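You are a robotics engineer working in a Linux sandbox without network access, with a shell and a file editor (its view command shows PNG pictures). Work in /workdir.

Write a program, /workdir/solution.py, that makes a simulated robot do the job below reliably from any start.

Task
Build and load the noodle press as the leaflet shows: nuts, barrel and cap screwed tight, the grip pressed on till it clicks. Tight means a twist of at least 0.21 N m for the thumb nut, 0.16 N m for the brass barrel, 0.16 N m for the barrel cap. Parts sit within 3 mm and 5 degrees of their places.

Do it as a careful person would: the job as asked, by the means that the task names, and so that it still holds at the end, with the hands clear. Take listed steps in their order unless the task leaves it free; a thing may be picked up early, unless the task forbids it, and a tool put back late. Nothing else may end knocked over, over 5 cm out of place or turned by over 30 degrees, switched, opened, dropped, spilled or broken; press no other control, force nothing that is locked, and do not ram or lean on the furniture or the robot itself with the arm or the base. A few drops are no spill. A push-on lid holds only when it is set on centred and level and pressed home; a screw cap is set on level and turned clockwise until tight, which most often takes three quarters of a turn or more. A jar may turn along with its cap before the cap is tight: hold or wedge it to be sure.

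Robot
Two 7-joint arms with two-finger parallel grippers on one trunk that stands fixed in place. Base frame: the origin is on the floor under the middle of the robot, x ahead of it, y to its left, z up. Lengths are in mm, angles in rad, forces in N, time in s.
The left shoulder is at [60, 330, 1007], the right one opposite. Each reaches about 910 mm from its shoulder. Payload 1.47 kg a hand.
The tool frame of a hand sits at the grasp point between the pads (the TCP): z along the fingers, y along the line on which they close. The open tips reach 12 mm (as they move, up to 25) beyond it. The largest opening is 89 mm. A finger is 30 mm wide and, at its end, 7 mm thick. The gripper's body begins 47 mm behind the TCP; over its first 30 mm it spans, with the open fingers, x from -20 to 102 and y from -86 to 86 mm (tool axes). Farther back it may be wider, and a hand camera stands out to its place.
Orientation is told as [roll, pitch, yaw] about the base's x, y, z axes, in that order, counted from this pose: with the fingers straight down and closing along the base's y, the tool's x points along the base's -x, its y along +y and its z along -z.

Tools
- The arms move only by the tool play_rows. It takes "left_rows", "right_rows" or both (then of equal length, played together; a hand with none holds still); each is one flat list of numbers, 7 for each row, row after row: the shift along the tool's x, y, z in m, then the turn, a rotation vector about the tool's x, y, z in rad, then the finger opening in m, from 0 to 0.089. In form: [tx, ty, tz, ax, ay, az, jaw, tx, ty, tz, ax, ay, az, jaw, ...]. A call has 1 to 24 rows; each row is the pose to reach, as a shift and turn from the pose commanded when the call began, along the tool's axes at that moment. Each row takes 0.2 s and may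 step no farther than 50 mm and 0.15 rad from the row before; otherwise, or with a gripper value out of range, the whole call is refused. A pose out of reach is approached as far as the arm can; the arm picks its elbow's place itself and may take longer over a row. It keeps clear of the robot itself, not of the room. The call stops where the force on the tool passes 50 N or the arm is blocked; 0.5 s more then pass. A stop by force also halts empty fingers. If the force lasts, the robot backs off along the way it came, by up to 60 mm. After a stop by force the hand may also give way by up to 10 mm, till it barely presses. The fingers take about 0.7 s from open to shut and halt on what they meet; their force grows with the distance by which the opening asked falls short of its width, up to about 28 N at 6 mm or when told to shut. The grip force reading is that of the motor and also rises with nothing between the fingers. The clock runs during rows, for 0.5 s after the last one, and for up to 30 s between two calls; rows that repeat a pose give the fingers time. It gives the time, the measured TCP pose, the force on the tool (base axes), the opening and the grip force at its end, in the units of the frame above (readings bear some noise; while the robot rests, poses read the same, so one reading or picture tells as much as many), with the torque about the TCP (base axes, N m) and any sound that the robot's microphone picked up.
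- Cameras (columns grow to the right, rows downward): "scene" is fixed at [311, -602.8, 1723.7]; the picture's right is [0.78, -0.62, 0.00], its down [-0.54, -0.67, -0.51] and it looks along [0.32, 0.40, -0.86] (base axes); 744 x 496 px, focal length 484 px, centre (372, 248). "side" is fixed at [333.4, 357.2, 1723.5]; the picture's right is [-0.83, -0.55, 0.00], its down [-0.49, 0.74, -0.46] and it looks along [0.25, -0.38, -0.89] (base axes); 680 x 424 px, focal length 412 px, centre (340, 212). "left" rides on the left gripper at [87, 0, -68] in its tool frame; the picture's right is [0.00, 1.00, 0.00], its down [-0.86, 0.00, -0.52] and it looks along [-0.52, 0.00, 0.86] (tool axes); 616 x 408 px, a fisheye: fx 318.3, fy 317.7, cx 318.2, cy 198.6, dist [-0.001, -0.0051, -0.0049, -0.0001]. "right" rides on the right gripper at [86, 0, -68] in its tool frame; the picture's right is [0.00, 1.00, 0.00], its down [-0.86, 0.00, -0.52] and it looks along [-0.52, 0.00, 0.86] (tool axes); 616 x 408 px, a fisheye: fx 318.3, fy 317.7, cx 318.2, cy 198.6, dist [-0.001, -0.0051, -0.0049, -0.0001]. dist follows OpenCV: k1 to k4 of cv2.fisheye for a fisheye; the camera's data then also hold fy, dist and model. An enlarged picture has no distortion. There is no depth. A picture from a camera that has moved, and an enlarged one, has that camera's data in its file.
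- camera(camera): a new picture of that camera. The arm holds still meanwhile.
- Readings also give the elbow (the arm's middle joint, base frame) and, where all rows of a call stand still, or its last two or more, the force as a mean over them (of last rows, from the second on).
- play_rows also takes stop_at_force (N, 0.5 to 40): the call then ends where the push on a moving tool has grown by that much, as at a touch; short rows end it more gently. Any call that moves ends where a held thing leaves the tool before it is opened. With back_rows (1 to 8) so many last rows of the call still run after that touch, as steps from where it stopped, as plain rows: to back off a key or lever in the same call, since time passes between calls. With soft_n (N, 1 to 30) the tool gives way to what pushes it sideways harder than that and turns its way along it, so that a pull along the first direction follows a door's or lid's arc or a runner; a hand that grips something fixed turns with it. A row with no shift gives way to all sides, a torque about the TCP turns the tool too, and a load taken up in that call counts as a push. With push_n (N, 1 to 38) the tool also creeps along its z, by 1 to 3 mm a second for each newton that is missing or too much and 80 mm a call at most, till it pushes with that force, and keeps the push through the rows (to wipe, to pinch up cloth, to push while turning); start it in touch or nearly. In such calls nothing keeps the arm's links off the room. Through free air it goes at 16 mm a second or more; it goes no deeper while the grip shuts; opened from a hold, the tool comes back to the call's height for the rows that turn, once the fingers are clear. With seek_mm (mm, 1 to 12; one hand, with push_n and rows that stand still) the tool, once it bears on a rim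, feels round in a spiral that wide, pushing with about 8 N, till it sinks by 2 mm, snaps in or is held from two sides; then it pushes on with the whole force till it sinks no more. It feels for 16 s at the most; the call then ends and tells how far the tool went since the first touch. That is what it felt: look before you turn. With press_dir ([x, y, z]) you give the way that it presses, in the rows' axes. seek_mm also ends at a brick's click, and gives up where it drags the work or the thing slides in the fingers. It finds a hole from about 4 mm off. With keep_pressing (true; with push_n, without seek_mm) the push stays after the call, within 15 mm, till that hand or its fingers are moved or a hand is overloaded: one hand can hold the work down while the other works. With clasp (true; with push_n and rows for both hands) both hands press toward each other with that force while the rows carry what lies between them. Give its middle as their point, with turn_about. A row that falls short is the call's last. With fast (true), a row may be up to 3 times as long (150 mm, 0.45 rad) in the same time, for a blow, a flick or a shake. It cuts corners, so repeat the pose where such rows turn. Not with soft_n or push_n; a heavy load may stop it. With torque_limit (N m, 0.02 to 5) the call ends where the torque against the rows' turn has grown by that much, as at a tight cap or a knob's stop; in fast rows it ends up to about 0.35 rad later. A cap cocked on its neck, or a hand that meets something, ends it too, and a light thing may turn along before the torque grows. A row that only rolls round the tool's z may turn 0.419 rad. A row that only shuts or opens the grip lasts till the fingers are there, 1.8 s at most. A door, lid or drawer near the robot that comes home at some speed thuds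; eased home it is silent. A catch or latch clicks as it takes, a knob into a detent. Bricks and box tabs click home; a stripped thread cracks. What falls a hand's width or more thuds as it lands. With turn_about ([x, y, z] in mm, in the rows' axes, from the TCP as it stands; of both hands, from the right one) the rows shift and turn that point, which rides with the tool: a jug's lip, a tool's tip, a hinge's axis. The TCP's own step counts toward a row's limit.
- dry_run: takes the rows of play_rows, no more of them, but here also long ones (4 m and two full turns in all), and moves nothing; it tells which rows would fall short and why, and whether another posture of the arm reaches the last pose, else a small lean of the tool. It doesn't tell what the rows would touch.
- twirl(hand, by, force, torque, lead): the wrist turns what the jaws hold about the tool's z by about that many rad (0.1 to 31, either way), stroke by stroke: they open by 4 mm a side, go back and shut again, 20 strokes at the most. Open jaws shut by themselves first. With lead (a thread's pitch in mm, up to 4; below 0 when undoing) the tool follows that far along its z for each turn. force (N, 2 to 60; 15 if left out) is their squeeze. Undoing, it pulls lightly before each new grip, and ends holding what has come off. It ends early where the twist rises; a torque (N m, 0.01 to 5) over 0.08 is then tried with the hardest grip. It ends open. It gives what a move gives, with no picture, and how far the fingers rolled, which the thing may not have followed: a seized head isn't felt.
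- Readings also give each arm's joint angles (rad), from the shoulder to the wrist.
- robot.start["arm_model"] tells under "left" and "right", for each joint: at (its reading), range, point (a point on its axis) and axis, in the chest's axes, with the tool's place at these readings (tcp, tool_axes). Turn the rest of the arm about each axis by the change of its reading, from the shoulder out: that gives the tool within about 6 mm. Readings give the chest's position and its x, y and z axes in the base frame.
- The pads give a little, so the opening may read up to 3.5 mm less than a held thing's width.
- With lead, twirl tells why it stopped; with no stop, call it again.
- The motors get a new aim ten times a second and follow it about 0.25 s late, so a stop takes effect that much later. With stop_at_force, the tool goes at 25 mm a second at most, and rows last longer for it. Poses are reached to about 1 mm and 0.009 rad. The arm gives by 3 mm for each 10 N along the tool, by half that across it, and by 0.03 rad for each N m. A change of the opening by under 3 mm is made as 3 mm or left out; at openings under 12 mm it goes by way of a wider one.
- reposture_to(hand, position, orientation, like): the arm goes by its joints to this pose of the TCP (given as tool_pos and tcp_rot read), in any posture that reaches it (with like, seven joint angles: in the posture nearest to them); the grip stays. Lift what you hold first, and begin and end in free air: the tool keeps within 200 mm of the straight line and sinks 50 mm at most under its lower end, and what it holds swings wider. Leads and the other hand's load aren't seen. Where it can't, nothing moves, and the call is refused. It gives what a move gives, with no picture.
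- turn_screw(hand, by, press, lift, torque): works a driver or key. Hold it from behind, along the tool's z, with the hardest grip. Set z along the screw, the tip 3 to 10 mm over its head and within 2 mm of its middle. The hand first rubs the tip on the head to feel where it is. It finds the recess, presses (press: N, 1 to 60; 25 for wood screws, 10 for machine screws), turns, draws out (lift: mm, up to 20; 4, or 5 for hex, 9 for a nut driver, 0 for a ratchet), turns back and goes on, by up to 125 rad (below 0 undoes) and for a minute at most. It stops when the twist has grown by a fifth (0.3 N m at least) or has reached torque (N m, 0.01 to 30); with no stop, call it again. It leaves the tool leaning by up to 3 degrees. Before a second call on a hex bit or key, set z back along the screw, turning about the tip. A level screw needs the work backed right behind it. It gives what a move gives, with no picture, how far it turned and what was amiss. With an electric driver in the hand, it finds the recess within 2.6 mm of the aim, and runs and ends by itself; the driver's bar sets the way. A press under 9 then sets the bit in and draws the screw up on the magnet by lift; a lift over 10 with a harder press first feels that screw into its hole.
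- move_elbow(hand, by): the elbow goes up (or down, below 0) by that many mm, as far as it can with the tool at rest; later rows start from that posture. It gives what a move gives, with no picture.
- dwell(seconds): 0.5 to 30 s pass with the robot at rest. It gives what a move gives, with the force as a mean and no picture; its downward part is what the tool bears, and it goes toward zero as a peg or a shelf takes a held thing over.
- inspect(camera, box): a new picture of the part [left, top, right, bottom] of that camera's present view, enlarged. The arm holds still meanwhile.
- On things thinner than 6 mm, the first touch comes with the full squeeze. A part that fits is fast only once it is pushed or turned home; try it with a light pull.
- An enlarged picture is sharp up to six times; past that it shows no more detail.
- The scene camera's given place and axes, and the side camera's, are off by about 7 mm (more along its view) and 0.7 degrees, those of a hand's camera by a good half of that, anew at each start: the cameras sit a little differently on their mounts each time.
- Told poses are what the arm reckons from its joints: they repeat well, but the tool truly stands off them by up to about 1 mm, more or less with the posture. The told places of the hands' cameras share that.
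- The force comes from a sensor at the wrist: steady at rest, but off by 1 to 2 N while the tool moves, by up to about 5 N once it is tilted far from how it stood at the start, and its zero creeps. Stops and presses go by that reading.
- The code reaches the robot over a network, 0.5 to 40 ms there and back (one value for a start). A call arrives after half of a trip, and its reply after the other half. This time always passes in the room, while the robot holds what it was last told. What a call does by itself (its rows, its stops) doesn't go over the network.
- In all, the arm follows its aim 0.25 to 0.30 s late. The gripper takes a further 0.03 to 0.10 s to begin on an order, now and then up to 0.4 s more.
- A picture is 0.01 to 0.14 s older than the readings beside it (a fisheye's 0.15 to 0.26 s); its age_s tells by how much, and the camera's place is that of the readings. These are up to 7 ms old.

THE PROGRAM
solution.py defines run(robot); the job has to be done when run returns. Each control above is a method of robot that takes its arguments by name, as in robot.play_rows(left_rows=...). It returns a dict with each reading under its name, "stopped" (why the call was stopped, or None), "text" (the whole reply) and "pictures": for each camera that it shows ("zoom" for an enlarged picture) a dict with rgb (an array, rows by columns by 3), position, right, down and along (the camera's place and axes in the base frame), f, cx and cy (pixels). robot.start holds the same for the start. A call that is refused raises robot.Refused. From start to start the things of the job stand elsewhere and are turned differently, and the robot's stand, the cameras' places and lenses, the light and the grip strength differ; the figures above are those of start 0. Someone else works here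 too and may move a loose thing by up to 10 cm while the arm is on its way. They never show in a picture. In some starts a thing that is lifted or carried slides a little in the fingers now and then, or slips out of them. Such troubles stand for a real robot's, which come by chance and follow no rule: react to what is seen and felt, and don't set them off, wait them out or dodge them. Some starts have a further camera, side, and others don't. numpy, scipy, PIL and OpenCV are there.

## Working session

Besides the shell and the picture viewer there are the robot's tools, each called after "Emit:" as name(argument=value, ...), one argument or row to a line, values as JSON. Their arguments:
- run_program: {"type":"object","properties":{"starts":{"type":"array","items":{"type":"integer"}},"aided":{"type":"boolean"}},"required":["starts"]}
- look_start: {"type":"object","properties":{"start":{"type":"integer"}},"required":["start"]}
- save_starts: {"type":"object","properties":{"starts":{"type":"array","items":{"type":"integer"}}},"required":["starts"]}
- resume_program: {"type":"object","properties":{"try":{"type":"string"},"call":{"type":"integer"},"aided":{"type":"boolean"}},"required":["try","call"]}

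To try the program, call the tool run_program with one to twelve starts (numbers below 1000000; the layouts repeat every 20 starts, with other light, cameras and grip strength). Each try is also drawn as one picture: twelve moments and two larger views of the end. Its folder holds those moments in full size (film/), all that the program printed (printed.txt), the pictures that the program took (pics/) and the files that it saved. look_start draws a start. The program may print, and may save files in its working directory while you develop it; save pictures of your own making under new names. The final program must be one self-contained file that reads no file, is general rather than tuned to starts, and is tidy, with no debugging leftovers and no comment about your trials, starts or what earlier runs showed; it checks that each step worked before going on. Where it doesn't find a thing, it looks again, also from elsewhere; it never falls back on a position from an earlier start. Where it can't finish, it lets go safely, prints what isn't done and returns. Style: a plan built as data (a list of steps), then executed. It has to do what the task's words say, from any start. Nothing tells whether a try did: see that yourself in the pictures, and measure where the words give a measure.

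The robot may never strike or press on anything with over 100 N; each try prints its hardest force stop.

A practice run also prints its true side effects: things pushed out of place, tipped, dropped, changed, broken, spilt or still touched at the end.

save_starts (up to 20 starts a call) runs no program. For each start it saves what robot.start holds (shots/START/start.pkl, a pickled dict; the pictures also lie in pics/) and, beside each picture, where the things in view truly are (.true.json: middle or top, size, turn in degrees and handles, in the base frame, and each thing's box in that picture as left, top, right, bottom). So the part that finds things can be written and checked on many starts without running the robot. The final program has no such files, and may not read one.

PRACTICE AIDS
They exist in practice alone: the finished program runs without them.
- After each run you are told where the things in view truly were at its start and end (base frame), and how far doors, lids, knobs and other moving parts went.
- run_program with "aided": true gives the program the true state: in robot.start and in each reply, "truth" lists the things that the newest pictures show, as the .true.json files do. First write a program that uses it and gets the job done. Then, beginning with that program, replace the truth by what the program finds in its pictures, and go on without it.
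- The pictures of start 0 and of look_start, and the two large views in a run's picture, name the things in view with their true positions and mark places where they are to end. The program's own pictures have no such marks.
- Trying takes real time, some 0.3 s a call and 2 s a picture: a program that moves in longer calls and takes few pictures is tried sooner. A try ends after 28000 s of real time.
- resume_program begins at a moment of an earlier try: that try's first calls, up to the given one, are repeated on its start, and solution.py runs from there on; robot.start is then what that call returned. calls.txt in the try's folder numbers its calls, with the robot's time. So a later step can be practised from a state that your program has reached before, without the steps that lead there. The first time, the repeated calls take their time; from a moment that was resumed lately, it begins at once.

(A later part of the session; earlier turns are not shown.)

```bash
cd /workdir; cat src/l_run.py src/k_build.py
```

```text
# ---------------------------------------------------------------- the plan

PLAN = [
    Step("cup", meets=18, rests=16, seat=16, shows=0.3, play=2.2),
    *[Step("leg", meets=118, rests=16, seat=16, on_stud=True)] * 3,
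    Step("yoke", meets=118, rests=91, seat=91, shows=0.3),
    *[Step("nut", meets=118, rests=111, seat=104, on_stud=True, twist=0.21, pitch=1.25)] * 3,
    Step("die", meets=111, rests=104, seat=104),
    Step("barrel", meets=120, rests=109, seat=104, twist=0.16, pitch=2.0, shows=0.3),
    Step("dough", meets=179, rests=167, seat=120, firm=0),
    Step("plunger", meets=179, rests=167, seat=155, shows=0.4),
    Step("cap", meets=242, rests=175, seat=170, on_rod=True, twist=0.16, pitch=2.0, firm=42),
    Step("grip", meets=242, rests=231, seat=230, on_rod=True, clicks=True, firm=0, shows=0.3),
]


def run(robot):
    builder, done = Builder(robot), 0
    try:
        builder.survey()
        builder.persist(partial(builder.set_up, PLAN))
        for step in PLAN:
            checkpoint(builder)  # DEBUG
            builder.perform(step)
            done += 1
    except Trouble as trouble:
        print(f"Stopped because {trouble}. Not done: {', '.join(step.kind for step in PLAN[done:])}.")
    builder.retire()
# ---------------------------------------------------------------- building the press

TRIES = 8
ROD_HEIGHT = 207.5
LEEWAY = 40.0   # how far the press may be slid
LIFT = 7.0      # how far the plunger is lifted off the dough while the grip is pressed on


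@dataclass(frozen=True)
class Step:
    """One part of the leaflet. Heights are those of the part's underside over the table."""
    kind: str
    meets: float            # where it first meets the press
    rests: float            # where it is let go, or begins to be screwed or pressed
    seat: float             # where it ends
    on_stud: bool = False
    on_rod: bool = False
    twist: float = 0.0      # the least twist at which it is tight
    pitch: float = 0.0
    clicks: bool = False
    firm: float = np.inf    # from how far over its rest on a push cannot bear on the dough
    shows: float = 0.5      # the least score with which a picture shows it in its place
    play: float = 5.0       # how far off its place a picture may show it

    @property
    def sinks(self):
        """How far the part slides down by itself once it is let go."""
        return 0 if self.twist or self.clicks else self.rests - self.seat


class Builder(Handler):
    """Carries out the steps."""

    @cached_property
    def home(self):
        """Where the press stood before it was slid."""
        return self.scene.base.middle

    def seats(self, step):
        """The free places of a step's part, as poses counted from the base."""
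        base = self.scene.base
        taken = [base.pose.inner(part.pose.p) for part in self.scene.press if part.kind == step.kind]
        places = [place for place in (STUDS if step.on_stud else [np.zeros(3)]) if all(span(place - t) > 20 for t in taken)]
        return [Pose(place + UP * step.seat) for place in places]

    def headroom(self, step):
        """How far over its resting height a part has to be to pass over the press."""
        return max(cloud(self.scene.press)[:, 2].max() + 15 - self.scene.base.pose.p[2] - step.rests, 25)

    def press_transfer(self, step, thing):
        goals = [goal for seat in self.seats(step)
                 for goal in turned_goals(thing, self.scene.base.pose @ seat.raised(step.rests - step.seat))]
        tilts = [tilt for tilt in TILTS if tilt <= HOLDS[thing.kind].tilt and upright(thing)]
        return best_transfer(self.scene, self.arms, thing, goals, tilts, self.headroom(step))

    def pushing_poses(self, arm, course):
        """The costs and poses in which the edges of the shut fingers touch the base's rim, to push it along a course."""
        base, points = self.scene.base, cloud(self.scene.things)
        points = points[(points[:, 2] > base.pose.p[2] + 17) | (span(points - base.middle) > RADIUS["base"] + 1)]
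        place = base.pose.p - (RADIUS["base"] + 15) * course + UP * (3 + fingertip(0))
        poses = [Pose(place, hand_axes(bearing(side * course))) for side in (-1, 1)]
        return [(sum(pose_cost(self.scene, arm, pose.shifted(-back * course), 0, points, 60) for back in (0, 10)), pose)
                for pose in poses]

    def slide_press(self, drawback=lambda: 0):
        """Slides the press a little, if there is room, to where both hands reach it and the drawback is least."""
        scene, arm, home = self.scene, self.near_and_far()[0], self.home
        base, present, loose, options = scene.base, scene.base.pose, cloud(scene.loose), []
        for course in map(level, rad(np.arange(0, 360, 15))):
            cost, touch = min(self.pushing_poses(arm, course), key=lambda option: option[0])
            for distance in np.arange(LEEWAY, 10, -6) if cost < np.inf else ():
                scene.move(base, present.shifted(distance * course))
                room = span(loose - base.middle).min(initial=np.inf) - RADIUS["base"]
                lack = max(25 - room, 0) + 8 * max(-self.far_slack(), 0)
                if room > 8 and span(base.middle - home) < LEEWAY + 1:
                    options.append((0.3 * cost + 0.5 * distance + lack + drawback(), distance, course, touch))
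            scene.move(base, present)
        cost, distance, course, touch = min(options, key=lambda option: option[0], default=[np.inf] * 4)
        if cost == np.inf:
            return
        note("slide press", round(cost), distance * course)  # DEBUG
        self.travel(arm, touch.shifted(-10 * course).raised(25), 0)
        self.approach(arm, base, touch.shifted(-10 * course))
        arm.follow([touch.shifted((distance + 2) * course)], 25, still=2, stop_at_force=30)
        note("  pushed", arm.pose.p - touch.p, arm.force)  # DEBUG
        scene.move(base, present.shifted(flat(arm.pose.p - touch.p)))
        arm.follow([arm.pose.shifted(-15 * course)], 50, still=2)
        self.hover(arm, base.middle)
        self.glance(arm, base)
        if span(base.pose.p - present.p) < 0.6 * distance:
            raise Trouble("the press did not slide far enough")

    def give_room(self, thing):
        """Slides the press away from a thing if it hems that in."""
        def hardship(*spared):
            return pick_cost(self.scene, self.arms, thing, self.scene.without(thing, *spared))

        if hardship() > hardship(*self.scene.press) + 30:
            self.slide_press(hardship)

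    def shut_in(self, plan):
        """The loose parts that the growing press would make hard to take."""
        scene = self.scene
        built, waiting = [*scene.press], [*scene.loose]
        for step in dict.fromkeys(plan):
            for thing in [thing for thing in waiting if thing.kind == step.kind]:
                waiting.remove(thing)
                if (later := pick_cost(scene, self.arms, thing, built + waiting)) > 45:
                    if pick_cost(scene, self.arms, thing, scene.without(thing)) <= later - 12:
                        yield thing
            built += [Thing(step.kind, scene.base.pose @ seat) for seat in self.seats(step)]

    def set_up(self, plan):
        """Brings the press within reach of both hands, and moves those parts aside that it would shut in."""
        scene, arm = self.scene, self.near_and_far()[0]
        if not arm.mount_error:
            self.calibrate(arm)
        if self.far_slack() < -3:
            self.slide_press()
        for thing in self.shut_in(plan):
            self.give_room(thing)
            staging = self.make_feasible(thing, partial(staging_transfer, scene, self.arms, thing))
            if staging():
                self.relocate(thing, staging)

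    def fetch(self, step):
        """Gets a step's part into a hand, by way of other places if need be; gives the arm and the part's seat."""
        scene = self.scene
        parts = [thing for thing in scene.loose if thing.kind == step.kind]
        thing = min(parts, key=lambda thing: (span(thing.middle - scene.base.middle) > 130, span(thing.middle)))
        for _ in range(3):
            if not upright(thing):
                self.relocate(thing, self.make_feasible(thing, partial(righting_transfer, scene, self.arms, thing)))
        transfer = self.pick(thing, self.make_feasible(thing, partial(self.press_transfer, step, thing)))
        chosen = scene.base.pose.inverse() @ transfer.goal
        seat = min(self.seats(step), key=lambda seat: span(seat.p - chosen.p))
        return transfer.arm, min(turned_goals(thing, seat), key=lambda goal: np.linalg.norm(goal.R - chosen.R))

    def make_feasible(self, thing, plan):
        """Moves a thing, or what hems it in, to a better place until the plan finds a way; gives the plan."""
        scene, arm = self.scene, self.nearest_arm(thing.middle)
        if plan():
            return plan
        if self.hover(arm, thing.middle):
            self.glance(arm, thing)
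        self.give_room(thing)
        neighbours = sorted((other for other in scene.near(thing) if other in scene.loose and other.kind in HOLDS),
                            key=lambda other: span(other.middle - thing.middle))
        for other in [thing, *neighbours[:1], thing, *neighbours[1:2], thing]:
            staging = partial(staging_transfer, scene, self.arms, other, plan if other is thing else None)
            if not plan() and staging():
                self.relocate(other, staging)
        return plan

    def locate_press(self, arm, cover):
        """Takes a close look at where the press stands behind the things that cover it."""
        scene = self.scene
        picture = arm.look(cloud(scene.press), 6)
        seen = match(picture, scene.press, 6, 0.04, cover)
        note("  press", (seen[0].middle - scene.base.middle)[:2], round(seen[0].score, 2), round(np.degrees(bearing(seen[0].pose.R[:, 0])) - 90, 1), truly(seen[0]))  # DEBUG
        keep("press", picture, seen, cover)  # DEBUG
        if seen[0].score > 0.6 * SURE["base"]:
            scene.move(scene.base, seen[0].pose)

    def sight(self, arm, step, seat):
        """Looks at the press, and closely at the tip of a pin that takes the part; gives the seat in the base frame."""
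        scene = self.scene
        self.glance(arm, scene.base)
        self.locate_press(arm, arm.carried())
        goal = scene.base.pose @ seat
        if step.on_stud or step.on_rod:
            tip = Thing("tip", goal.raised(step.meets - step.seat - STUD_HEIGHT))
            others = [part for part in scene.press[1:] if part.kind != "plunger"] + arm.carried()
            picture = arm.look(tip.points, 10)
            seen = match(picture, [tip], 3, 0.01, others)[0]
            note("  host tip", (seen.middle - tip.middle)[:2], round(seen.score, 2))  # DEBUG
            keep("host", picture, [seen], others)  # DEBUG
            if seen.score > 0.3:
                goal = goal.shifted((1.0 if step.on_stud else 0.4) * (seen.pose.p - tip.pose.p))
        return goal

    def insert(self, arm, step, seat):
        """Brings the held part down on its seat until it rests there; gives the pose in which it does."""
        scene, rise = self.scene, self.headroom(step)
        for attempt in range(4):
            pose = self.tool_for(arm, scene.base.pose @ seat.raised(step.rests - step.seat))
            back = (min(RADIUS[step.kind], 30) + 12) * min(0.6 + 2 * np.sin(tilt_of(pose.R)), 1.5)
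            self.travel(arm, self.above(arm, pose.shifted(-back * level(heading_of(pose.R))), rise + 10))
            goal = self.sight(arm, step, seat).raised(step.rests - step.seat)
            self.check_hold(arm)
            pose = self.tool_for(arm, goal).shifted(1.2 * bool(attempt) * level(attempt * THIRD))
            arm.go(pose.raised(rise), speed=100)
            arm.go_exactly(pose.raised(step.meets - step.rests + 3))
            short = self.lower(arm, pose, step.firm)
            note("  rests at", scene.base.pose.inner(arm.carried()[0].pose.p), "short", round(short, 1))  # DEBUG
            if attempt and 2.5 < short < step.firm and not step.sinks:
                arm.play([arm.pose] * 2, push_n=8, seek_mm=5, press_dir=(-arm.pose.R[2]).tolist())
                short = self.lower(arm, pose.shifted(flat(arm.pose.p - pose.p)), step.firm)
                note("  sought; rests at", scene.base.pose.inner(arm.carried()[0].pose.p), "short", round(short, 1))  # DEBUG
            if short <= 2.5 and (short > -4 or attempt or step.sinks):
                return goal
            arm.look(); note("  stuck", truly(arm.carried()[0]))  # DEBUG
            arm.go(arm.pose.raised(rise - short), speed=50)
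        raise Trouble(f"the {step.kind} does not go into its place")

    def stroke_range(self, thing):
        """The arm, the tilt and the first and last heading with which a part can be turned farthest at one go."""
        options, points = [], cloud(self.scene.without(thing))
        for arm, tilt in itertools.product(self.arms, rad(np.array([0, 10, 20, 30]))):
            turns = headings(thing, arm)[::-1]
            costs = [pose_cost(self.scene, arm, grasp_pose(thing, heading, tilt), open_gap(thing.kind), points, 40)
                     for heading in turns]
            options += [(turns[run][0] - turns[run][-1] - 2 * tilt, arm, tilt, turns[run][0], turns[run][-1])
                        for run in ndimage.find_objects(ndimage.label(np.isfinite(costs))[0])]
        if not options:
            raise Trouble(f"the {thing.kind} cannot be turned where it is")
        return max(options, key=lambda option: option[0])[1:]

    def screw(self, step, thing):
        """Turns a part down its thread, stroke by stroke, and tightens it."""
        arm, tilt, first, last = self.stroke_range(thing)
        note("screw", thing.kind, arm.side, np.degrees([tilt, first - last]))  # DEBUG
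        gap, seat = HOLDS[thing.kind].width + 12, self.scene.base.pose.p[2] + step.seat
        if not arm.mount_error:
            self.calibrate(arm)
        self.travel(arm, grasp_pose(thing, first, tilt).raised(40), gap + 16)
        self.glance(arm, self.scene.base)
        self.measure(arm, thing, 3)
        self.approach(arm, thing, grasp_pose(thing, first, tilt))
        turned, twists = 0.0, []
        while turned < 1.3 * (step.rests - step.seat + 1) / step.pitch * 2 * np.pi + 8:
            pivot, free = thing.pose.p, arm.force
            zero = arm.twist(pivot)
            self.shut(arm, thing)
            start, angle, push = arm.pose, 0.0, arm.force - free

            def along(angle):
                return start.turned(-UP * angle, pivot).raised(-step.pitch * angle / (2 * np.pi))

            while angle < first - last - 0.08:
                if len(twists) == 0 or len(twists) > 5 and max(twists[-5:]) < 0.1:
                    fast = along(first - last).p[2] - start.p[2] + pivot[2] > seat + 1.5
                    angles = np.linspace(angle, first - last, int((first - last - angle) / (0.28 if fast else 0.13)) + 2)
                    reply = arm.play([along(a) for a in angles[1:]], torque_limit=0.12, fast=bool(fast))
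                    twists = [0.0] if reply["stopped"] else []
                else:
                    arm.play([along(angle + 0.04)])
                    twists.append(arm.twist(pivot) - zero)
                angle = (heading_of(start.R) - heading_of(arm.pose.R) + 0.5) % (2 * np.pi) - 0.5
                if sum(twist > (1.7 if len(twists) < 40 else 1.3) * step.twist for twist in twists[-3:]) > 1:
                    note("  tight after", round(turned + angle, 1), np.array(twists))  # DEBUG
                    if along(angle).p[2] - start.p[2] + pivot[2] > seat + 3:
                        arm.play([along(a) for a in np.linspace(angle, 0, int(angle / 0.13) + 2)])
                        raise Trouble(f"the {thing.kind} binds before it is down")
                    self.release(arm, 40)
                    self.scene.press.remove(thing)
                    return self.confirm(arm, step, [thing.pose.raised(seat - pivot[2])])
            turned += angle
            note("  stroke", round(turned, 1), "gap", arm.gap, "push", push, arm.force - free, "twist", round(arm.twist(pivot) - zero, 2), np.array(twists))  # DEBUG
            sunk = min(step.pitch * angle / (2 * np.pi), pivot[2] - seat)
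            thing.pose = thing.pose.shifted(0.4 * SIDE_GIVE * flat(push + arm.force - free)).raised(-sunk)
            arm.rest(1, gap)
            arm.go(*[grasp_pose(thing, heading, tilt) for heading in np.linspace(last, first, 20)], fast=True)
        raise Trouble(f"the {thing.kind} does not get tight")

    def near_and_far(self):
        """The two arms by their distance from the press."""
        return sorted(self.arms, key=lambda arm: span(self.scene.base.middle - arm.shoulder))

    def far_slack(self):
        """How much reach the farther arm has to spare at the plunger."""
        far = self.near_and_far()[1]
        return far.slack(self.steadying_pose(far))

    def steadying_pose(self, arm, swing=0.0):
        """The pose in which a hand holds the plunger's rod from the side, between the cap and the grip."""
        rod = self.scene.base.pose.outer(UP * ROD_HEIGHT)
        R = hand_axes(arm.azimuth(rod) + swing, rad(75))
        return Pose(rod - R[:, 2] * (fingertip(HOLDS["plunger"].width) - 10), R)

    def pressing_pose(self, arm, thing, obstacles):
        """The pose in which the shut fingertips stand on the top of a thing; failing that, their edge does."""
        def pose(heading, tilt):
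            R = hand_axes(heading, rad(tilt))
            return Pose(thing.pose.outer(UP * HEIGHT[thing.kind]) - R @ (-15 if tilt else 0, 0, fingertip(0)), R)

        options = [(pose_cost(self.scene, arm, pose(heading, tilt), 0, obstacles, 25) + tilt, heading, tilt)
                   for heading, tilt in itertools.product(headings(thing, arm), range(0, 31, 5))]
        cost, heading, tilt = min(options)
        return pose(heading, tilt) if cost < np.inf else pose(arm.azimuth(thing.middle), 80)

    def press_on(self, thing):
        """Presses the grip home while the other hand holds the plunger up, so that the dough is spared the push.

        The farther arm holds, unless it would be stretched too far to bear the load.
        """
        (arm, helper), swing = self.near_and_far(), 0.0
        if self.far_slack() < 60:
            arm, helper, swing = helper, arm, -np.sign(arm.shoulder[1]) * rad(60)
        hold = self.steadying_pose(helper, swing)
        away = -level(heading_of(hold.R))
        hand = np.vstack([Block("", *box).surface(12)[:, :3] for box in hand_boxes(40)[-5:]])
        pose = self.pressing_pose(arm, thing, hold.outer(hand))
        note("press on", np.degrees(arm.polar(pose)[3:]).round(), "slack", helper.slack(hold), arm.slack(pose.raised(25)))  # DEBUG
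        self.travel(arm, pose.raised(25), 0)
        helper.go(*self.way(helper, hold.shifted(130 * away), OPEN), jaw=40)
        try:
            helper.go(hold.shifted(45 * away), speed=100)
            helper.go(hold.shifted(4 * away), speed=25, stop_at_force=6)
            helper.go(hold, speed=25)
            self.shut(helper, next(part for part in self.scene.press if part.kind == "plunger"))
            note("  steadied", hold.inner(helper.pose.p), helper.gap, helper.force, helper.reading("joint angles"))  # DEBUG
            helper.go(hold.raised(LIFT), speed=25)
            self.click(arm, pose.raised(LIFT))
        finally:
            arm.follow([pose.raised(25)], 25)
            helper.follow([helper.pose.raised(hold.p[2] + 2 - helper.pose.p[2])], 25)
            note("  lets go", helper.pose.p - hold.p, helper.force)  # DEBUG
            helper.rest(3, 40)
            helper.follow([hold.shifted(130 * away)], 100)

    @staticmethod
    def click(arm, pose):
        """Pushes down in small steps till a click is heard."""
        free = arm.force
        arm.go(pose.raised(4), speed=50)
        while (arm.force - free)[2] < 38 and arm.pose.p[2] > pose.p[2] - LIFT - 10:
            reply = arm.play([arm.pose.raised(-1.5)])
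            note("  push", (arm.pose.p - pose.p), reply.get("heard"), reply["left_ft_force"], reply["right_ft_force"])  # DEBUG
            if any(sound in str(reply.get("heard")) for sound in ("snap", "click")):
                return
            if reply["stopped"]:
                break
        raise Trouble("the grip does not click")

    def confirm(self, arm, step, poses):
        """Looks, from several sides if need be, for a part at one of its poses; then it belongs to the press."""
        scene, astray = self.scene, []
        seats = [scene.base.pose.inverse() @ pose for pose in poses]
        for swing, seat in itertools.product((None, 0, 90, -90), seats):
            thing = Thing(step.kind, scene.base.pose @ seat)
            if swing is None or self.hover(arm, thing.middle, rad(swing)):
                self.locate_press(arm, [thing])
                thing.pose = scene.base.pose @ seat
                picture = arm.look(thing.points, 10)
                seen = match(picture, [thing], 4, 0.05, scene.near(thing))[0]
                note("  confirm", thing.kind, (seen.middle - thing.middle)[:2], round(seen.score, 2), truly(thing))  # DEBUG
                keep("confirm", picture, [seen], scene.near(thing))  # DEBUG
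                if seen.score > step.shows:
                    if span(seen.middle - thing.middle) < step.play:
                        return scene.press.append(thing)
                    astray = [seen]
        scene.loose += astray
        raise Trouble(f"the {step.kind} {'does not sit in its place' if astray else 'is nowhere to be seen'}")

    def place(self, step):
        """Puts a step's part on the press; one that is missing from the table may have fallen into its place."""
        scene, rise = self.scene, self.headroom(step)
        if scene.missing(step.kind):
            arm = self.nearest_arm(scene.base.middle)
            poses = [scene.base.pose @ seat.raised(step.rests - step.seat) for seat in self.seats(step)]
            self.hover(arm, scene.base.middle)
        else:
            arm, seat = self.fetch(step)
            poses = [self.insert(arm, step, seat)]
            self.release(arm, rise)
        self.confirm(arm, step, [pose.raised(-step.sinks) for pose in poses])

    def persist(self, action):
        """Tries an action again, from a clean state, for as long as it runs into trouble."""
        trouble = None
        for _ in range(TRIES):
            try:
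                if trouble:
                    self.recover(trouble)
                return action()
            except Trouble as new:
                trouble = new
                note("TROUBLE", trouble); print("trouble:", trouble)  # DEBUG
        raise trouble

    def retire(self):
        """Lets go safely and takes the hands away."""
        for arm in sorted(self.arms, key=lambda arm: arm.parked):
            try:
                if not arm.parked:
                    self.withdraw(arm)
                if arm.held:
                    self.put_aside(arm)
                self.park(arm)
            except Trouble as trouble:
                print(f"The {arm.side} hand is not clear, because {trouble}.")

    def perform(self, step):
        """Carries out a step, going on after a trouble from as far as it got."""
        press, count = self.scene.press, len(self.scene.press)

        def attempt():
            if len(press) == count:
                self.place(step)
            if step.twist:
                self.screw(step, press[-1])
            if step.clicks:
                self.press_on(press[-1])

        self.persist(attempt)
```

```bash
cd /workdir; cat src/j_hand.py
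```

```text
# ---------------------------------------------------------------- handling the parts

SIDE_GIVE = 0.15


class Handler(Observer):
    """Picks things up, carries them and sets them down."""

    @staticmethod
    def approach(arm, thing, pose):
        """Comes down from just above with the open fingers on either side of a thing."""
        if arm.follow([pose.raised(arm.pose.p[2] - pose.p[2] - 4), pose], 25, stop_at_force=5)["stopped"]:
            raise Trouble(f"the fingers met something on their way to the {thing.kind}")

    @staticmethod
    def shut(arm, thing):
        hold = HOLDS[thing.kind]
        spread = 0 if upright(thing) else 0.15 * hold.width
        if hold.jaw:
            arm.rest(3, hold.width + 4)
        arm.rest(3 if hold.jaw else 1, hold.jaw)
        if not -6.5 - spread < arm.gap - hold.width < 2 + spread:
            raise Trouble(f"the fingers did not shut on the {thing.kind}")

    def pick(self, thing, plan):
        """Takes a loose thing in the way that the plan gives for where it lies; gives that transfer."""
        for _ in range(5):
            transfer = plan()
            if not transfer:
                raise Trouble(f"the {thing.kind} cannot be taken where it lies")
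            arm, before = transfer.arm, thing.pose
            note("pick", thing.kind, arm.side, "cost", round(transfer.cost), "swing, tilt", np.degrees(arm.polar(transfer.pick)[3:]).round())  # DEBUG
            if not arm.mount_error:
                self.calibrate(arm)
                continue
            self.travel(arm, self.above(arm, transfer.pick, HOVER), OPEN)
            self.glance(arm, thing)
            if thing.kind in (*self.scene.tumbled, "leg"):
                self.examine(arm, thing)
            self.measure(arm, thing)
            transfer = plan()
            if not transfer or transfer.arm is not arm or span(thing.pose.p - before.p) > 25:
                continue
            heading, tilt, gap = heading_of(transfer.pick.R), tilt_of(transfer.pick.R), open_gap(thing.kind)
            rise = thing.points[:, 2].max() + 8 - hand_corners(transfer.pick, gap)[0, :, 2].min()
            self.travel(arm, transfer.pick.raised(rise), gap)
            if self.measure(arm, thing, 4) > 3:
                continue
            pose = grasp_pose(thing, min(headings(thing, arm), key=lambda h: abs(wrap(h - heading))), tilt)
            self.approach(arm, thing, pose)
            self.shut(arm, thing)
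            note("  grasp", thing.kind, "gap", arm.gap, "grip", arm.reading("gripper_force"), "force", arm.force, "off", pose.inner(arm.pose.p))  # DEBUG
            self.scene.loose.remove(thing)
            arm.held, arm.hold = thing, arm.pose.inverse() @ thing.pose
            arm.hold = arm.hold.shifted((0, -arm.hold.outer(UP * HOLDS[thing.kind].low)[1], 0))
            arm.go(arm.pose.raised(35), speed=50)
            if self.check_hold(arm) < 6:
                return transfer
            self.set_down(arm, thing.pose)
        raise Trouble(f"the {thing.kind} does not stay in its place")

    @staticmethod
    def above(arm, pose, height):
        return arm.from_polar(arm.polar(pose.raised(height)))

    @staticmethod
    def holds(arm):
        """Whether the thing is still held: the fingers stand apart and, if it is soft, show it between them."""
        thing, hold = arm.carried()[0], HOLDS[arm.held.kind]
        return arm.gap > 0.45 * hold.width and (not hold.jaw or colour_share(arm.look(thing.points, 12), thing)[0] > 0.4)

    def check_hold(self, arm):
        """Makes sure that the thing is still held; follows it if it has slid between the fingers, and gives how far."""
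        thing = arm.carried()[0]
        if not self.holds(arm):
            raise Trouble(f"the {thing.kind} slipped out of the fingers")
        picture = arm.look(thing.points, 14)
        arm.hold = arm.pose.inverse() @ slid(picture, thing).pose
        note("  hold", thing.kind, "gap", arm.gap, truly(arm.carried()[0]))  # DEBUG
        keep("hold", picture, arm.carried())  # DEBUG
        return thing.middle[2] - arm.carried()[0].middle[2]

    def tool_for(self, arm, goal):
        """The tool's pose that brings the held thing to a goal."""
        return goal @ arm.hold.inverse()

    @staticmethod
    def lower(arm, pose, firm=0.0):
        """Lets the held thing down to a pose, giving way sideways, till it bears; gives how far above that it ends.

        It does so gently unless it is within the firm distance of the pose.
        """
        free, stalls, above = arm.force, 0, arm.pose.p[2] - pose.p[2]
        while stalls < 2 and above > 1.5:
            target = pose.raised(max(above - 30, 4) if above > 8 else -8)
            stopped = arm.follow([target], 25 if 8 < above < firm else 8, stop_at_force=5 if above < firm else 3)["stopped"]
            if "left the tool" in str(stopped):
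                raise Trouble(f"the {arm.held.kind} slipped out of the fingers")
            before, above, push = above, arm.pose.p[2] - pose.p[2], arm.force - free
            stalls += above > before - 0.45
            note("  lower: above", round(above, 1), "aside", (arm.pose.p - pose.p)[:2], "push", push, bool(stopped))  # DEBUG
            if span(push) > 1.5:
                pose = pose.shifted(flat(arm.pose.p - pose.p) + SIDE_GIVE * flat(push))
        return above

    def release(self, arm, rise):
        """Lets go and draws the hand straight up."""
        arm.rest(3, arm.gap + 11)
        arm.held = None
        arm.go(arm.pose.raised(min(rise, 30)), self.above(arm, arm.pose, rise), speed=100)

    def set_down(self, arm, goal):
        """Lets the held thing down on the place right under it."""
        thing = arm.held
        if self.lower(arm, self.tool_for(arm, goal)) > 12:
            raise Trouble(f"the {thing.kind} did not come down on the table")
        thing.pose = goal
        self.scene.loose.append(thing)
        self.release(arm, HEIGHT[thing.kind] + 30)

    def put_down(self, arm, goal):
        """Carries the held thing to a place on the table."""
        scene, thing = self.scene, arm.held
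        self.travel(arm, self.above(arm, self.tool_for(arm, goal), 95))
        scene.update(arm.look(), goal.p, arm.carried())
        if cKDTree(flat(cloud(scene.things))).query(flat(thing.at(goal).points))[0].min() < 8:
            raise Trouble(f"the place for the {thing.kind} is no longer free")
        arm.go(self.tool_for(arm, goal).raised(30), speed=100)
        self.check_hold(arm)
        self.set_down(arm, goal)

    def relocate(self, thing, plan):
        """Brings a thing to another place or attitude on the table."""
        transfer = self.pick(thing, plan)
        self.put_down(transfer.arm, transfer.goal)

    def put_aside(self, arm):
        """Sets the held thing down on a free place, the way up it was found."""
        scene, thing, points = self.scene, arm.held, cloud(self.scene.things)
        goals = [goal for place in free_places(scene, thing, [arm])
                 for goal in spins(resting(thing.kind, place, thing.pose.R).pose, 20, place)]
        costs = [pose_cost(scene, arm, self.tool_for(arm, goal), open_gap(thing.kind), points, 60) for goal in goals]
        if min(costs, default=np.inf) == np.inf:
            raise Trouble(f"there is no place to put the {thing.kind} down")
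        self.put_down(arm, goals[np.argmin(costs)])

    def withdraw(self, arm):
        """Draws a hand straight up until it is over everything, with what it still holds."""
        if arm.held:
            arm.rest()
            arm.held = arm.held if self.holds(arm) else None
        if not arm.held and arm.jaw < arm.gap + 1:
            arm.rest(3, arm.gap + 11)
        points, lowest = cloud(self.scene.things), arm.lowest(arm.pose, arm.gap)
        rise = points[span(points - arm.pose.p) < 130, 2].max(initial=self.scene.table.z + 50) + 25 - lowest
        if rise > 0:
            arm.follow([self.above(arm, arm.pose, height) for height in np.linspace(0, rise, 6)[1:]], 50, still=2)

    def recover(self, trouble):
        """Frees the hands after a trouble and finds what has gone astray."""
        scene, place = self.scene, min(self.arms, key=lambda arm: arm.parked).pose.p
        for arm in self.arms:
            if not arm.parked:
                self.withdraw(arm)
        if isinstance(trouble, Lost):
            scene.forget(trouble.thing)
        for arm in self.arms:
            if arm.held:
                self.put_aside(arm)
        scene.tumbled.update(kind for kind in RESTS if scene.missing(kind))
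        self.survey(place)
```

```bash
cd /workdir; cat src/a_geometry.py src/b_shapes.py src/c_table.py
```

```text
"""Builds and loads the noodle press in the order of its leaflet.

Lengths are in mm, angles in rad, forces in N and twists in N m; places are in the base frame.
"""
import itertools
from collections import namedtuple
from contextlib import suppress
from dataclasses import dataclass, field, replace
from functools import cached_property, lru_cache, partial

import cv2
import numpy as np
from scipy import ndimage
from scipy.optimize import least_squares
from scipy.spatial import cKDTree
from scipy.spatial.transform import Rotation

# ---------------------------------------------------------------- geometry

UP = np.array([0.0, 0.0, 1.0])
THIRD = 2 * np.pi / 3
rad = np.radians


class Trouble(Exception):
    """Something did not work out; the step may be tried again."""


def unit(v):
    return v / (np.linalg.norm(v, axis=-1, keepdims=True) + 1e-12)


def wrap(angle, period=2 * np.pi):
    return (angle + period / 2) % period - period / 2


def turn(vector):
    return Rotation.from_rotvec(vector).as_matrix()


def turn_vector(matrix):
    return Rotation.from_matrix(matrix).as_rotvec()


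def level(angle):
    """The horizontal unit vector with this bearing."""
    return np.array([np.cos(angle), np.sin(angle), 0.0])


def bearing(v):
    return np.arctan2(v[1], v[0])


def flat(v):
    return v * (1.0, 1.0, 0.0)


def span(v):
    """The horizontal length of a vector."""
    return np.hypot(v[..., 0], v[..., 1])


@dataclass(frozen=True, eq=False)
class Pose:
    """A place and a set of axes (the columns of R)."""
    p: np.ndarray
    R: np.ndarray = field(default_factory=lambda: np.eye(3))

    def __matmul__(self, other):
        return Pose(self.p + self.R @ other.p, self.R @ other.R)

    def inverse(self):
        return Pose(-self.R.T @ self.p, self.R.T)

    def outer(self, points):
        return np.asarray(points, float) @ self.R.T + self.p

    def inner(self, points):
        return (points - self.p) @ self.R

    def shifted(self, shift):
        return Pose(self.p + shift, self.R)

    def raised(self, height):
        return self.shifted(UP * height)

    def turned(self, vector, pivot=None):
        pivot = self.p if pivot is None else pivot
        matrix = turn(vector)
        return Pose(pivot + matrix @ (self.p - pivot), matrix @ self.R)


# The ranges of log(red / green), log(green / blue) and log(green / the table's green).
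COLOURS = {
    "table": ((-9, -0.2), (-0.4, 0.2), (-1.4, 9)),
    "red": ((0.55, 9), (-0.25, 0.25), (-9, 9)),
    "brown": ((0.1, 0.62), (-0.08, 0.46), (-9, 0.15)),
    "brass": ((-0.5, 0.7), (0.27, 9), (-9, 9)),
    "dough": ((0.0, 0.45), (0.3, 9), (-0.6, 9)),
    "wood": ((0.0, 0.36), (0.1, 0.5), (-0.55, 9)),
    "white": ((-0.22, 0.15), (-0.15, 0.15), (-0.45, 9)),
    "steel": ((-0.24, 0.2), (-0.2, 0.12), (-0.65, 9)),
    "mirror": ((-0.24, 0.2), (-0.2, 0.12), (-0.65, 9)),
    "black": ((-0.33, 0.12), (-0.28, 0.1), (-9, -0.35)),
}


class Picture:
    """A camera picture with its projection."""

    def __init__(self, data):
        self.data = data
        self.rgb = data["rgb"]
        self.size = np.array(self.rgb.shape[1::-1])
        axes = np.column_stack([data["right"], data["down"], data["along"]])
        self.pose = Pose(np.array(data["position"], float), Rotation.from_matrix(axes).as_matrix())
        self.focal = np.array([data["f"], data.get("fy", data["f"])])
        self.centre = np.array([data["cx"], data["cy"]]) - 0.5
        self.tool = None
        self.gap = None
        self.close_up = False
        self._windows = {}

    def remount(self, error):
        """Corrects a hand camera's place by an error given in tool axes."""
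        self.pose = self.tool @ error @ self.tool.inverse() @ self.pose

    def project(self, points):
        local = self.pose.inner(points)
        if self.data.get("model") == "fisheye":
            radius = span(local) + 1e-9
            angle = np.arctan2(radius, local[..., 2])
            scale = angle * np.polyval([*self.data["dist"][::-1], 1], np.minimum(angle, 1.4) ** 2) / radius
        else:
            scale = 1 / np.maximum(local[..., 2], 1e-3)
        return self.centre + self.focal * local[..., :2] * scale[..., None]

    def shows(self, pixels, margin=3):
        return np.all((pixels >= margin) & (pixels <= self.size - 1 - margin), axis=-1)

    def scale(self, point):
        """Pixels to the mm at that point."""
        return self.focal[0] / np.linalg.norm(point - self.pose.p)

    def filtered(self, method, blur, pixels):
        """The values at some pixels of what a method makes of the picture; only the part needed is worked out."""
        ends = [(pixels[..., k].min(initial=9999), pixels[..., k].max(initial=0)) for k in (0, 1)]
        low, high = np.clip(np.transpose(ends), 0, self.size - 1)
        known = self._windows.get((method, blur))
        if not (known and np.all(known[0] <= low) and np.all(high <= known[1])):
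            low, high = np.minimum(low, high) - 30, high + 30
            corner, end = np.maximum(low - 4 * blur, 0).astype(int), (high + 4 * blur).astype(int)
            window = method(self.rgb[corner[1]:end[1], corner[0]:end[0]], blur)
            known = self._windows[method, blur] = low, high, corner, window
        return sample(known[3], pixels - known[2])

    @cached_property
    def smooth(self):
        return cv2.GaussianBlur(self.rgb, (0, 0), 1.0)

    @cached_property
    def table_green(self):
        r, g, _ = np.log(self.smooth[::4, ::4].reshape(-1, 3).T + 8.0)
        table = (r - g < -0.25) & (g > 3.8)
        return np.median(g[table] if table.mean() > 0.03 else g)

    def coloured(self, colour, pixels):
        """Which of the pixels have this colour; a close-up has no measure for brightness."""
        rgb = sample(self.smooth, pixels)
        r, g, b = np.moveaxis(np.log(rgb + 8.0), -1, 0)
        hues = [r - g, g - b] if self.close_up else [r - g, g - b, g - self.table_green]
        glare = (rgb[..., 0] > 235) & (rgb[..., 1] > 235) & (colour in ("brass", "steel", "white"))
        fits = np.all([(low <= hue) & (hue <= high) for hue, (low, high) in zip(hues, COLOURS[colour])], axis=0)
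        return (fits | glare) & self.shows(pixels, 0)


def tones(rgb, blur):
    """A picture on a scale on which equal contrasts give equal steps."""
    return cv2.GaussianBlur(100 * np.log(rgb.astype(np.float32) + 40), (0, 0), blur)


def edges(rgb, blur):
    """For each pixel, its edge strength (0 to 1) times the cosine and sine of twice the edge's angle."""
    shades, gain = tones(rgb, blur), 2.5 * np.hypot(blur, 1.0) / 8
    gx, gy = cv2.Sobel(shades, -1, 1, 0, scale=gain), cv2.Sobel(shades, -1, 0, 1, scale=gain)
    cosine, sine = (cv2.transform(image, np.full((1, 3), 1 / 3)) for image in (gx * gx - gy * gy, 2 * gx * gy))
    step = np.sqrt(cv2.magnitude(cosine, sine)) + 1e-6
    return cv2.merge([cosine, sine]) / (step * (step + 14))[..., None]


def sample(image, pixels):
    """The image's values at pixel places of any shape (..., 2); zero outside it."""
    places = np.clip(pixels.reshape(-1, 2), -9, 30000).astype(np.float32)
    count = len(places)
    places = np.pad(places, ((0, -count % 256 or 256), (0, 0))).reshape(-1, 256, 2)
    values = cv2.remap(image, places, None, cv2.INTER_LINEAR)
    return values.reshape(-1, *image.shape[2:])[:count].reshape(pixels.shape[:-1] + image.shape[2:])


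def exposed_like(sharp, coarse):
    """The sharp picture with the exposure of the coarse one, which also fills in where the sharp one is washed out."""
    sharp, coarse = sharp.astype(np.float32), coarse.astype(np.float32)
    usable = cv2.GaussianBlur((sharp.max(2) < 250).astype(np.float32), (0, 0), 2)[..., None]
    gain = (cv2.blur(coarse * usable, (91, 91)) + 1) / (cv2.blur(sharp * usable, (91, 91)) + 1)
    return np.clip(usable * sharp * gain + (1 - usable) * coarse, 0, 255)


# ---------------------------------------------------------------- shapes of the parts


class Turned:
    """A body of revolution about an upright axis.

    The profile runs anticlockwise through (radius, height); a third number weighs that corner's edge.
    """

    def __init__(self, colour, profile, at=(0, 0, 0), weight=1.0):
        self.colour, self.at, self.weight = colour, np.array(at, float), weight
        self.corners = np.array([corner[:2] for corner in profile], float)
        self.marks = np.array([corner[2] if len(corner) > 2 else 0.4 for corner in profile])
        self.sides = np.roll(self.corners, -1, axis=0) - self.corners
        self.normals = unit(self.sides[:, ::-1] * (1, -1))

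    @staticmethod
    def _spin(radial, angles):
        radial = np.broadcast_to(radial, (len(angles), 2))
        return np.c_[radial[:, 0] * np.cos(angles), radial[:, 0] * np.sin(angles), radial[:, 1]]

    def outline(self, eye, spacing):
        """Points on the edges that face the eye, with their tangents, outward normals and weights."""
        eye, found = eye - self.at, []
        for index, (corner, side, normal) in enumerate(zip(self.corners, self.sides, self.normals)):
            before = self.normals[index - 1]
            if corner[0] > 0:
                count = max(int(2 * np.pi * corner[0] / spacing), 10)
                angles = (np.arange(count) + 0.37 * index) * 2 * np.pi / count
                points = self._spin(corner, angles)
                faces = [np.sum(self._spin(n, angles) * (eye - points), axis=1) > 0 for n in (before, normal)]
                weights = np.where(faces[0] & faces[1], self.marks[index], 1.0) * (faces[0] | faces[1])
                found.append(np.c_[points + self.at, self._spin((1, 0), angles + np.pi / 2),
                                   self._spin(unit(before + normal), angles),
                                   weights * 2 * np.pi * corner[0] / count])
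            if normal[0] > 0.05:
                reach = (corner[0] - normal[1] * (eye[2] - corner[1]) / normal[0]) / (span(eye) + 1e-9)
                count = max(int(np.linalg.norm(side) / spacing), 1)
                shares = (np.arange(count)[:, None] + 0.5) / count
                for sign in (-1, 1) if abs(reach) < 1 else ():
                    angles = np.full(count, bearing(eye) + sign * np.arccos(reach))
                    found.append(np.c_[self._spin(corner + shares * side, angles) + self.at,
                                       self._spin(unit(side), angles), self._spin(normal, angles),
                                       np.full(count, np.linalg.norm(side) / count)])
        return np.vstack(found) * ([1] * 9 + [self.weight])

    def surface(self, spacing):
        """Points spread evenly over the surface, with their normals."""
        areas = np.linalg.norm(self.sides, axis=1) * 2 * np.pi * (self.corners[:, 0] + self.sides[:, 0] / 2)
        steps = np.arange(0.5, areas.sum() / spacing ** 2)
        places = np.interp(steps * spacing ** 2, np.r_[0, np.cumsum(areas)], np.arange(len(areas) + 1))
        index = np.minimum(places.astype(int), len(areas) - 1)
        profile = self.corners[index] + (places - index)[:, None] * self.sides[index]
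        return np.c_[self._spin(profile, steps * 2.4) + self.at, self._spin(self.normals[index], steps * 2.4)]

    def hides(self, points, eye):
        """Which points this body hides from the eye."""
        start, ray = (points - self.at)[:, None], (eye - points)[:, None]
        rise = np.where(abs(self.sides[:, 1]) < 0.01, 0.01, self.sides[:, 1])
        share0, share1 = (start[..., 2] - self.corners[:, 1]) / rise, ray[..., 2] / rise
        radius0, radius1 = self.corners[:, 0] + share0 * self.sides[:, 0], share1 * self.sides[:, 0]
        a = span(ray) ** 2 - radius1 ** 2 + 1e-9
        b = np.sum(start[..., :2] * ray[..., :2], axis=-1) - radius0 * radius1
        root = b * b - a * (span(start) ** 2 - radius0 ** 2)
        hidden = np.zeros(len(points), bool)
        for sign in (-1, 1):
            way = (-b + sign * np.sqrt(abs(root))) / a
            share = share0 + way * share1
            hidden |= np.any((root > 0) & (way > 0) & (way < 1) & (share >= 0) & (share <= 1), axis=1)
        return hidden


class Block:
    """A box between two corners, turned about the upright."""

    def __init__(self, colour, low, high, yaw=0.0, weight=1.0):
        self.colour, self.weight, self.axes = colour, weight, turn(UP * yaw)
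        self.middle, self.half = np.add(low, high) / 2, np.subtract(high, low) / 2

    def outline(self, eye, spacing):
        eye, found = eye @ self.axes - self.middle, []
        for (along, one, two), a, b in itertools.product(((0, 1, 2), (1, 2, 0), (2, 0, 1)), (-1, 1), (-1, 1)):
            faces = int(a * eye[one] > self.half[one]) + int(b * eye[two] > self.half[two])
            count = max(int(2 * self.half[along] / spacing), 1)
            tangent, corner = np.eye(3)[along], a * np.eye(3)[one] + b * np.eye(3)[two]
            points = self.middle + self.half * (corner + np.outer((2 * np.arange(count) + 1) / count - 1, tangent))
            weight = (0.0, 1.0, 0.3)[faces] * self.weight * 2 * self.half[along] / count
            found.append(np.c_[points @ self.axes.T,
                               np.tile([*self.axes @ tangent, *self.axes @ unit(corner), weight], (count, 1))])
        return np.vstack(found)

    def surface(self, spacing):
        grid = [np.linspace(-1, 1, int(np.ceil(2 * half / spacing)) + 1) for half in self.half]
        grid = np.stack(np.meshgrid(*grid), axis=-1).reshape(-1, 3)
        grid = grid[abs(grid).max(1) == 1]
        return np.c_[(self.middle + grid * self.half) @ self.axes.T, unit(np.trunc(grid)) @ self.axes.T]

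    def hides(self, points, eye):
        start, ray = points @ self.axes - self.middle, (eye - points) @ self.axes + 1e-9
        near, far = np.sort([(-self.half - start) / ray, (self.half - start) / ray], axis=0)
        return np.maximum(near.max(1), 0) < np.minimum(far.min(1), 1)


STUD_CIRCLE, STUD_HEIGHT = 72.0, 118.0
STUDS = np.array([STUD_CIRCLE * level(k * THIRD) for k in range(3)])
STUD_TIP = [(0, 104), (4, 104, 0.1), (4, 116.3), (2.8, 118), (0, 118)]
RACK_TOP = 10.0
PEGS = [Pose(np.array([x, 0, RACK_TOP])) for x in (-50, 0, 50)]

SHAPES = {
    "base": [Turned("red", [(0, 0), (90, 0), (92, 2), (92, 12.5), (89.2, 16), (38.9, 16), (38.9, 18), (35.8, 18),
                            (34.8, 16), (0, 16)], weight=0.6)]
    + [Turned("mirror", [(0, 16), (4, 16, 0), (4, 104, 0), (0, 104)], at, 0.5) for at in STUDS]
    + [Turned("steel", STUD_TIP, at, 3) for at in STUDS],
    "tip": [Turned("steel", STUD_TIP)],
    "cup": [Turned("white", [(0, 0), (31, 0), (40.6, 31), (38.9, 31.2), (29.3, 3, 0.2), (0, 3)])],
    "leg": [Turned("mirror", [(4.5, 1.5, 1), (5.8, 0), (8.5, 0), (9, 0.8), (9, 74.2, 0), (4.5, 73.5, 0)], weight=0.3),
            Turned("mirror", [(4.5, 73.5, 1), (9, 74.2, 1), (8.5, 75), (5.8, 75)])],
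    "rack": [Block("wood", (-75, -25, 0), (75, 25, RACK_TOP))]
    + [Turned("wood", [(0, 0), (3.8, 0), (3.8, 18), (0, 18)], peg.p, 0.1) for peg in PEGS],
    "yoke": [Turned("red", [(16.2, 0), (31.8, 0), (32.8, 1), (32.8, 13), (20.5, 13, 0), (20.5, 12.8, 0.2), (16.2, 12.8)]),
             Turned("brass", [(20.5, 13), (23.9, 13, 1), (23.9, 19.3), (23.2, 20), (21.5, 20), (20.5, 19)])]
    + [Turned("red", [(4.6, 0), (12.4, 0), (12.4, 13), (6.3, 13), (4.6, 11.3, 1)], at) for at in STUDS]
    + [Block("red", (30, -8.1, 2.3), (64, 8.1, 11), k * THIRD) for k in range(3)],
    "nut": [Turned("black", [(4.3, 1.3, 1), (5.8, 0), (8.6, 0, 0.7), (8.8, 5), (13.9, 5), (14.9, 6), (14.9, 15), (13.9, 16),
                             (4.3, 16, 1)])],
    "die": [Turned("mirror", [(0, 0), (18.7, 0), (19.9, 1.2), (19.9, 14.9, 0), (0, 14.9)], weight=0.5),
            Turned("mirror", [(0, 14.9), (19.9, 14.9, 1), (18.7, 16, 0.6), (0, 16)])],
    "barrel": [Turned("brass", [(24.3, 0, 0.7), (27.3, 0), (27.8, 0.6), (27.8, 8.1), (28.4, 8.8, 0.1), (28.4, 19.2),
                                (24.3, 20.4), (24.3, 66.9), (23.2, 67.1, 0.1), (23.2, 74.3), (22.5, 75, 0.7),
                                (21.3, 75), (20.3, 74, 0.7), (20.3, 8), (24.3, 7, 0.2)])],
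    "dough": [Turned("dough", [(0, 0), (15, 0), (18.5, 4), (18.5, 30.7, 0.2), (14.9, 34.7), (0, 34.7)])],
    "plunger": [Turned("white", [(0, 0), (18, 0), (19.9, 2), (19.9, 15.3, 0.2), (18.9, 16, 0.2), (0, 16)]),
                Turned("mirror", [(0, 16), (5.5, 16, 1), (5.5, 74.7), (4, 75, 0.2), (4, 85.5), (2.9, 87), (0, 87)],
                       weight=2)],
    "cap": [Turned("brass", [(23.6, 1.4), (25, 0), (28, 0), (28, 10), (28, 14.7), (26.9, 16), (7.7, 16, 1),
                             (6.1, 14.5, 1.5), (6.1, 11.5, 1.5), (7.7, 10, 1), (23.6, 10, 0.2)])],
    "grip": [Turned("brown", [(0, 12), (4.3, 12, 0), (4.3, 0, 1), (14, 0), (14, 13), (22, 15), (22, 25, 0.1), (14, 31, 0),
                              (0, 31)])],
}


@dataclass(eq=False)
class Thing:
    """A part, and where it is believed to be. Its pose has its origin in the middle of its underside."""
    kind: str
    pose: Pose
    score: float = 0.0

    @property
    def solids(self):
        return SHAPES[self.kind]

    @property
    def points(self):
        return self.pose.outer(SKINS[self.kind])

    @property
    def middle(self):
        return self.pose.outer(UP * HEIGHT[self.kind] / 2)

    @property
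    def axis(self):
        return self.pose.R[:, 2]

    @property
    def tilt(self):
        return np.arctan2(span(self.axis), self.axis[2])

    @property
    def bottom(self):
        return self.pose.p[2] + (FINE_SKINS[self.kind] @ self.pose.R[2]).min()

    def at(self, pose):
        return replace(self, pose=pose)

    def shifted(self, shift):
        return self.at(self.pose.shifted(shift))

    def hides(self, points, eye):
        return np.any([solid.hides(self.pose.inner(points), self.pose.inner(eye)) for solid in self.solids], axis=0)


def skin(kind, spacing):
    return np.vstack([solid.surface(spacing)[:, :3] for solid in SHAPES[kind]])


SKINS = {kind: skin(kind, 13 if kind == "base" else 7) for kind in SHAPES}
FINE_SKINS = {kind: skin(kind, 1.5) for kind in SHAPES}
HEIGHT = {kind: points[:, 2].max() for kind, points in FINE_SKINS.items()}
RADIUS = {kind: span(points).max() for kind, points in SKINS.items()}


# ---------------------------------------------------------------- the table

TABLE_HEIGHT = 740.0
LEAFLET_LEAN = rad(17)


def table_pixels(rgb):
    """Where a picture has the table's blue-green."""
    r, g, b = np.moveaxis(cv2.GaussianBlur(rgb.astype(np.float32), (0, 0), 1.0) + 8, -1, 0)
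    return (g > 1.22 * r) & (b > 1.22 * r) & (b < 1.5 * g) & (g > 35)


class Table:
    """The table top and the leaflet on it, from a picture of a fixed camera."""
    CELL = 5.0

    def __init__(self, picture):
        self.z = TABLE_HEIGHT
        xs, ys = np.meshgrid(np.arange(-500, 1400, self.CELL), np.arange(-1400, 1400, self.CELL), indexing="ij")
        places = np.dstack([xs, ys, np.full(xs.shape, self.z)])
        pixels = picture.project(places)
        seen = ndimage.binary_erosion(picture.shows(pixels), iterations=3)
        top = ndimage.binary_opening(sample(table_pixels(picture.rgb).astype(np.float32), pixels) > 0.5, iterations=2)
        labels, count = ndimage.label(top)
        if not count:
            raise Trouble("the table is not in view")
        top = labels == 1 + np.argmax(np.bincount(labels.ravel())[1:])
        self.outline = cv2.convexHull(places[top][:, :2].astype(np.float32))
        inside = places[top]
        rim = places[seen & top & ~ndimage.binary_erosion(ndimage.binary_fill_holes(top))]
        self.inward, self.front = self._front_edge(inside, rim)
        self.along = np.cross(UP, self.inward)
        self.ends = np.percentile(inside @ self.along, [0.05, 99.95])
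        self.leaflet = self._leaflet(rim)

    @staticmethod
    def _front_edge(inside, rim):
        """The straight edge that faces the robot: its normal into the table, and its distance."""
        best = (-1, None, None)
        for angle in bearing(inside.mean(0)) + rad(np.arange(-50, 50, 0.5)):
            depth = rim @ level(angle)
            front = np.percentile(depth, 2)
            best = max(best, (np.sum(abs(depth - front) < 7), angle, front), key=lambda b: b[0])
        return level(best[1]), best[2]

    def _leaflet(self, rim):
        """The leaflet's foot as a pose: x points into it, y along it."""
        depth = rim @ self.inward - self.front
        rim = rim[(depth > 300) & (depth < 600)]
        best = (0, 0.0, None)
        for angle in bearing(self.inward) + rad(np.arange(-20, 20.1, 1.0)) if len(rim) else ():
            depth = rim @ level(angle)
            near = abs(depth[:, None] - depth) < 6
            line = near[np.argmax(near.sum(1))]
            best = max(best, (line.sum(), angle, rim[line]), key=lambda b: b[0])
        if best[0] * self.CELL < 150:
            return None
        axes = turn(UP * best[1])
        return Pose(axes @ np.percentile(best[2] @ axes, [10, 90], axis=0).mean(0), axes)

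    def margin(self, point):
        """How far inside the seen table top a point lies."""
        return cv2.pointPolygonTest(self.outline, (float(point[0]), float(point[1])), True)

    def place(self, depth, aside):
        """The points of the top at these distances behind the front edge and along it."""
        return np.multiply.outer(self.front + depth, self.inward) + np.multiply.outer(aside, self.along) + UP * self.z

    def leaflet_distance(self, points):
        if self.leaflet is None:
            return np.full(len(points), np.inf)
        x, y, z = self.leaflet.inner(points).T
        return np.max([z * np.sin(LEAFLET_LEAN) - x * np.cos(LEAFLET_LEAN), abs(y) - 250, z - 300], axis=0)
```

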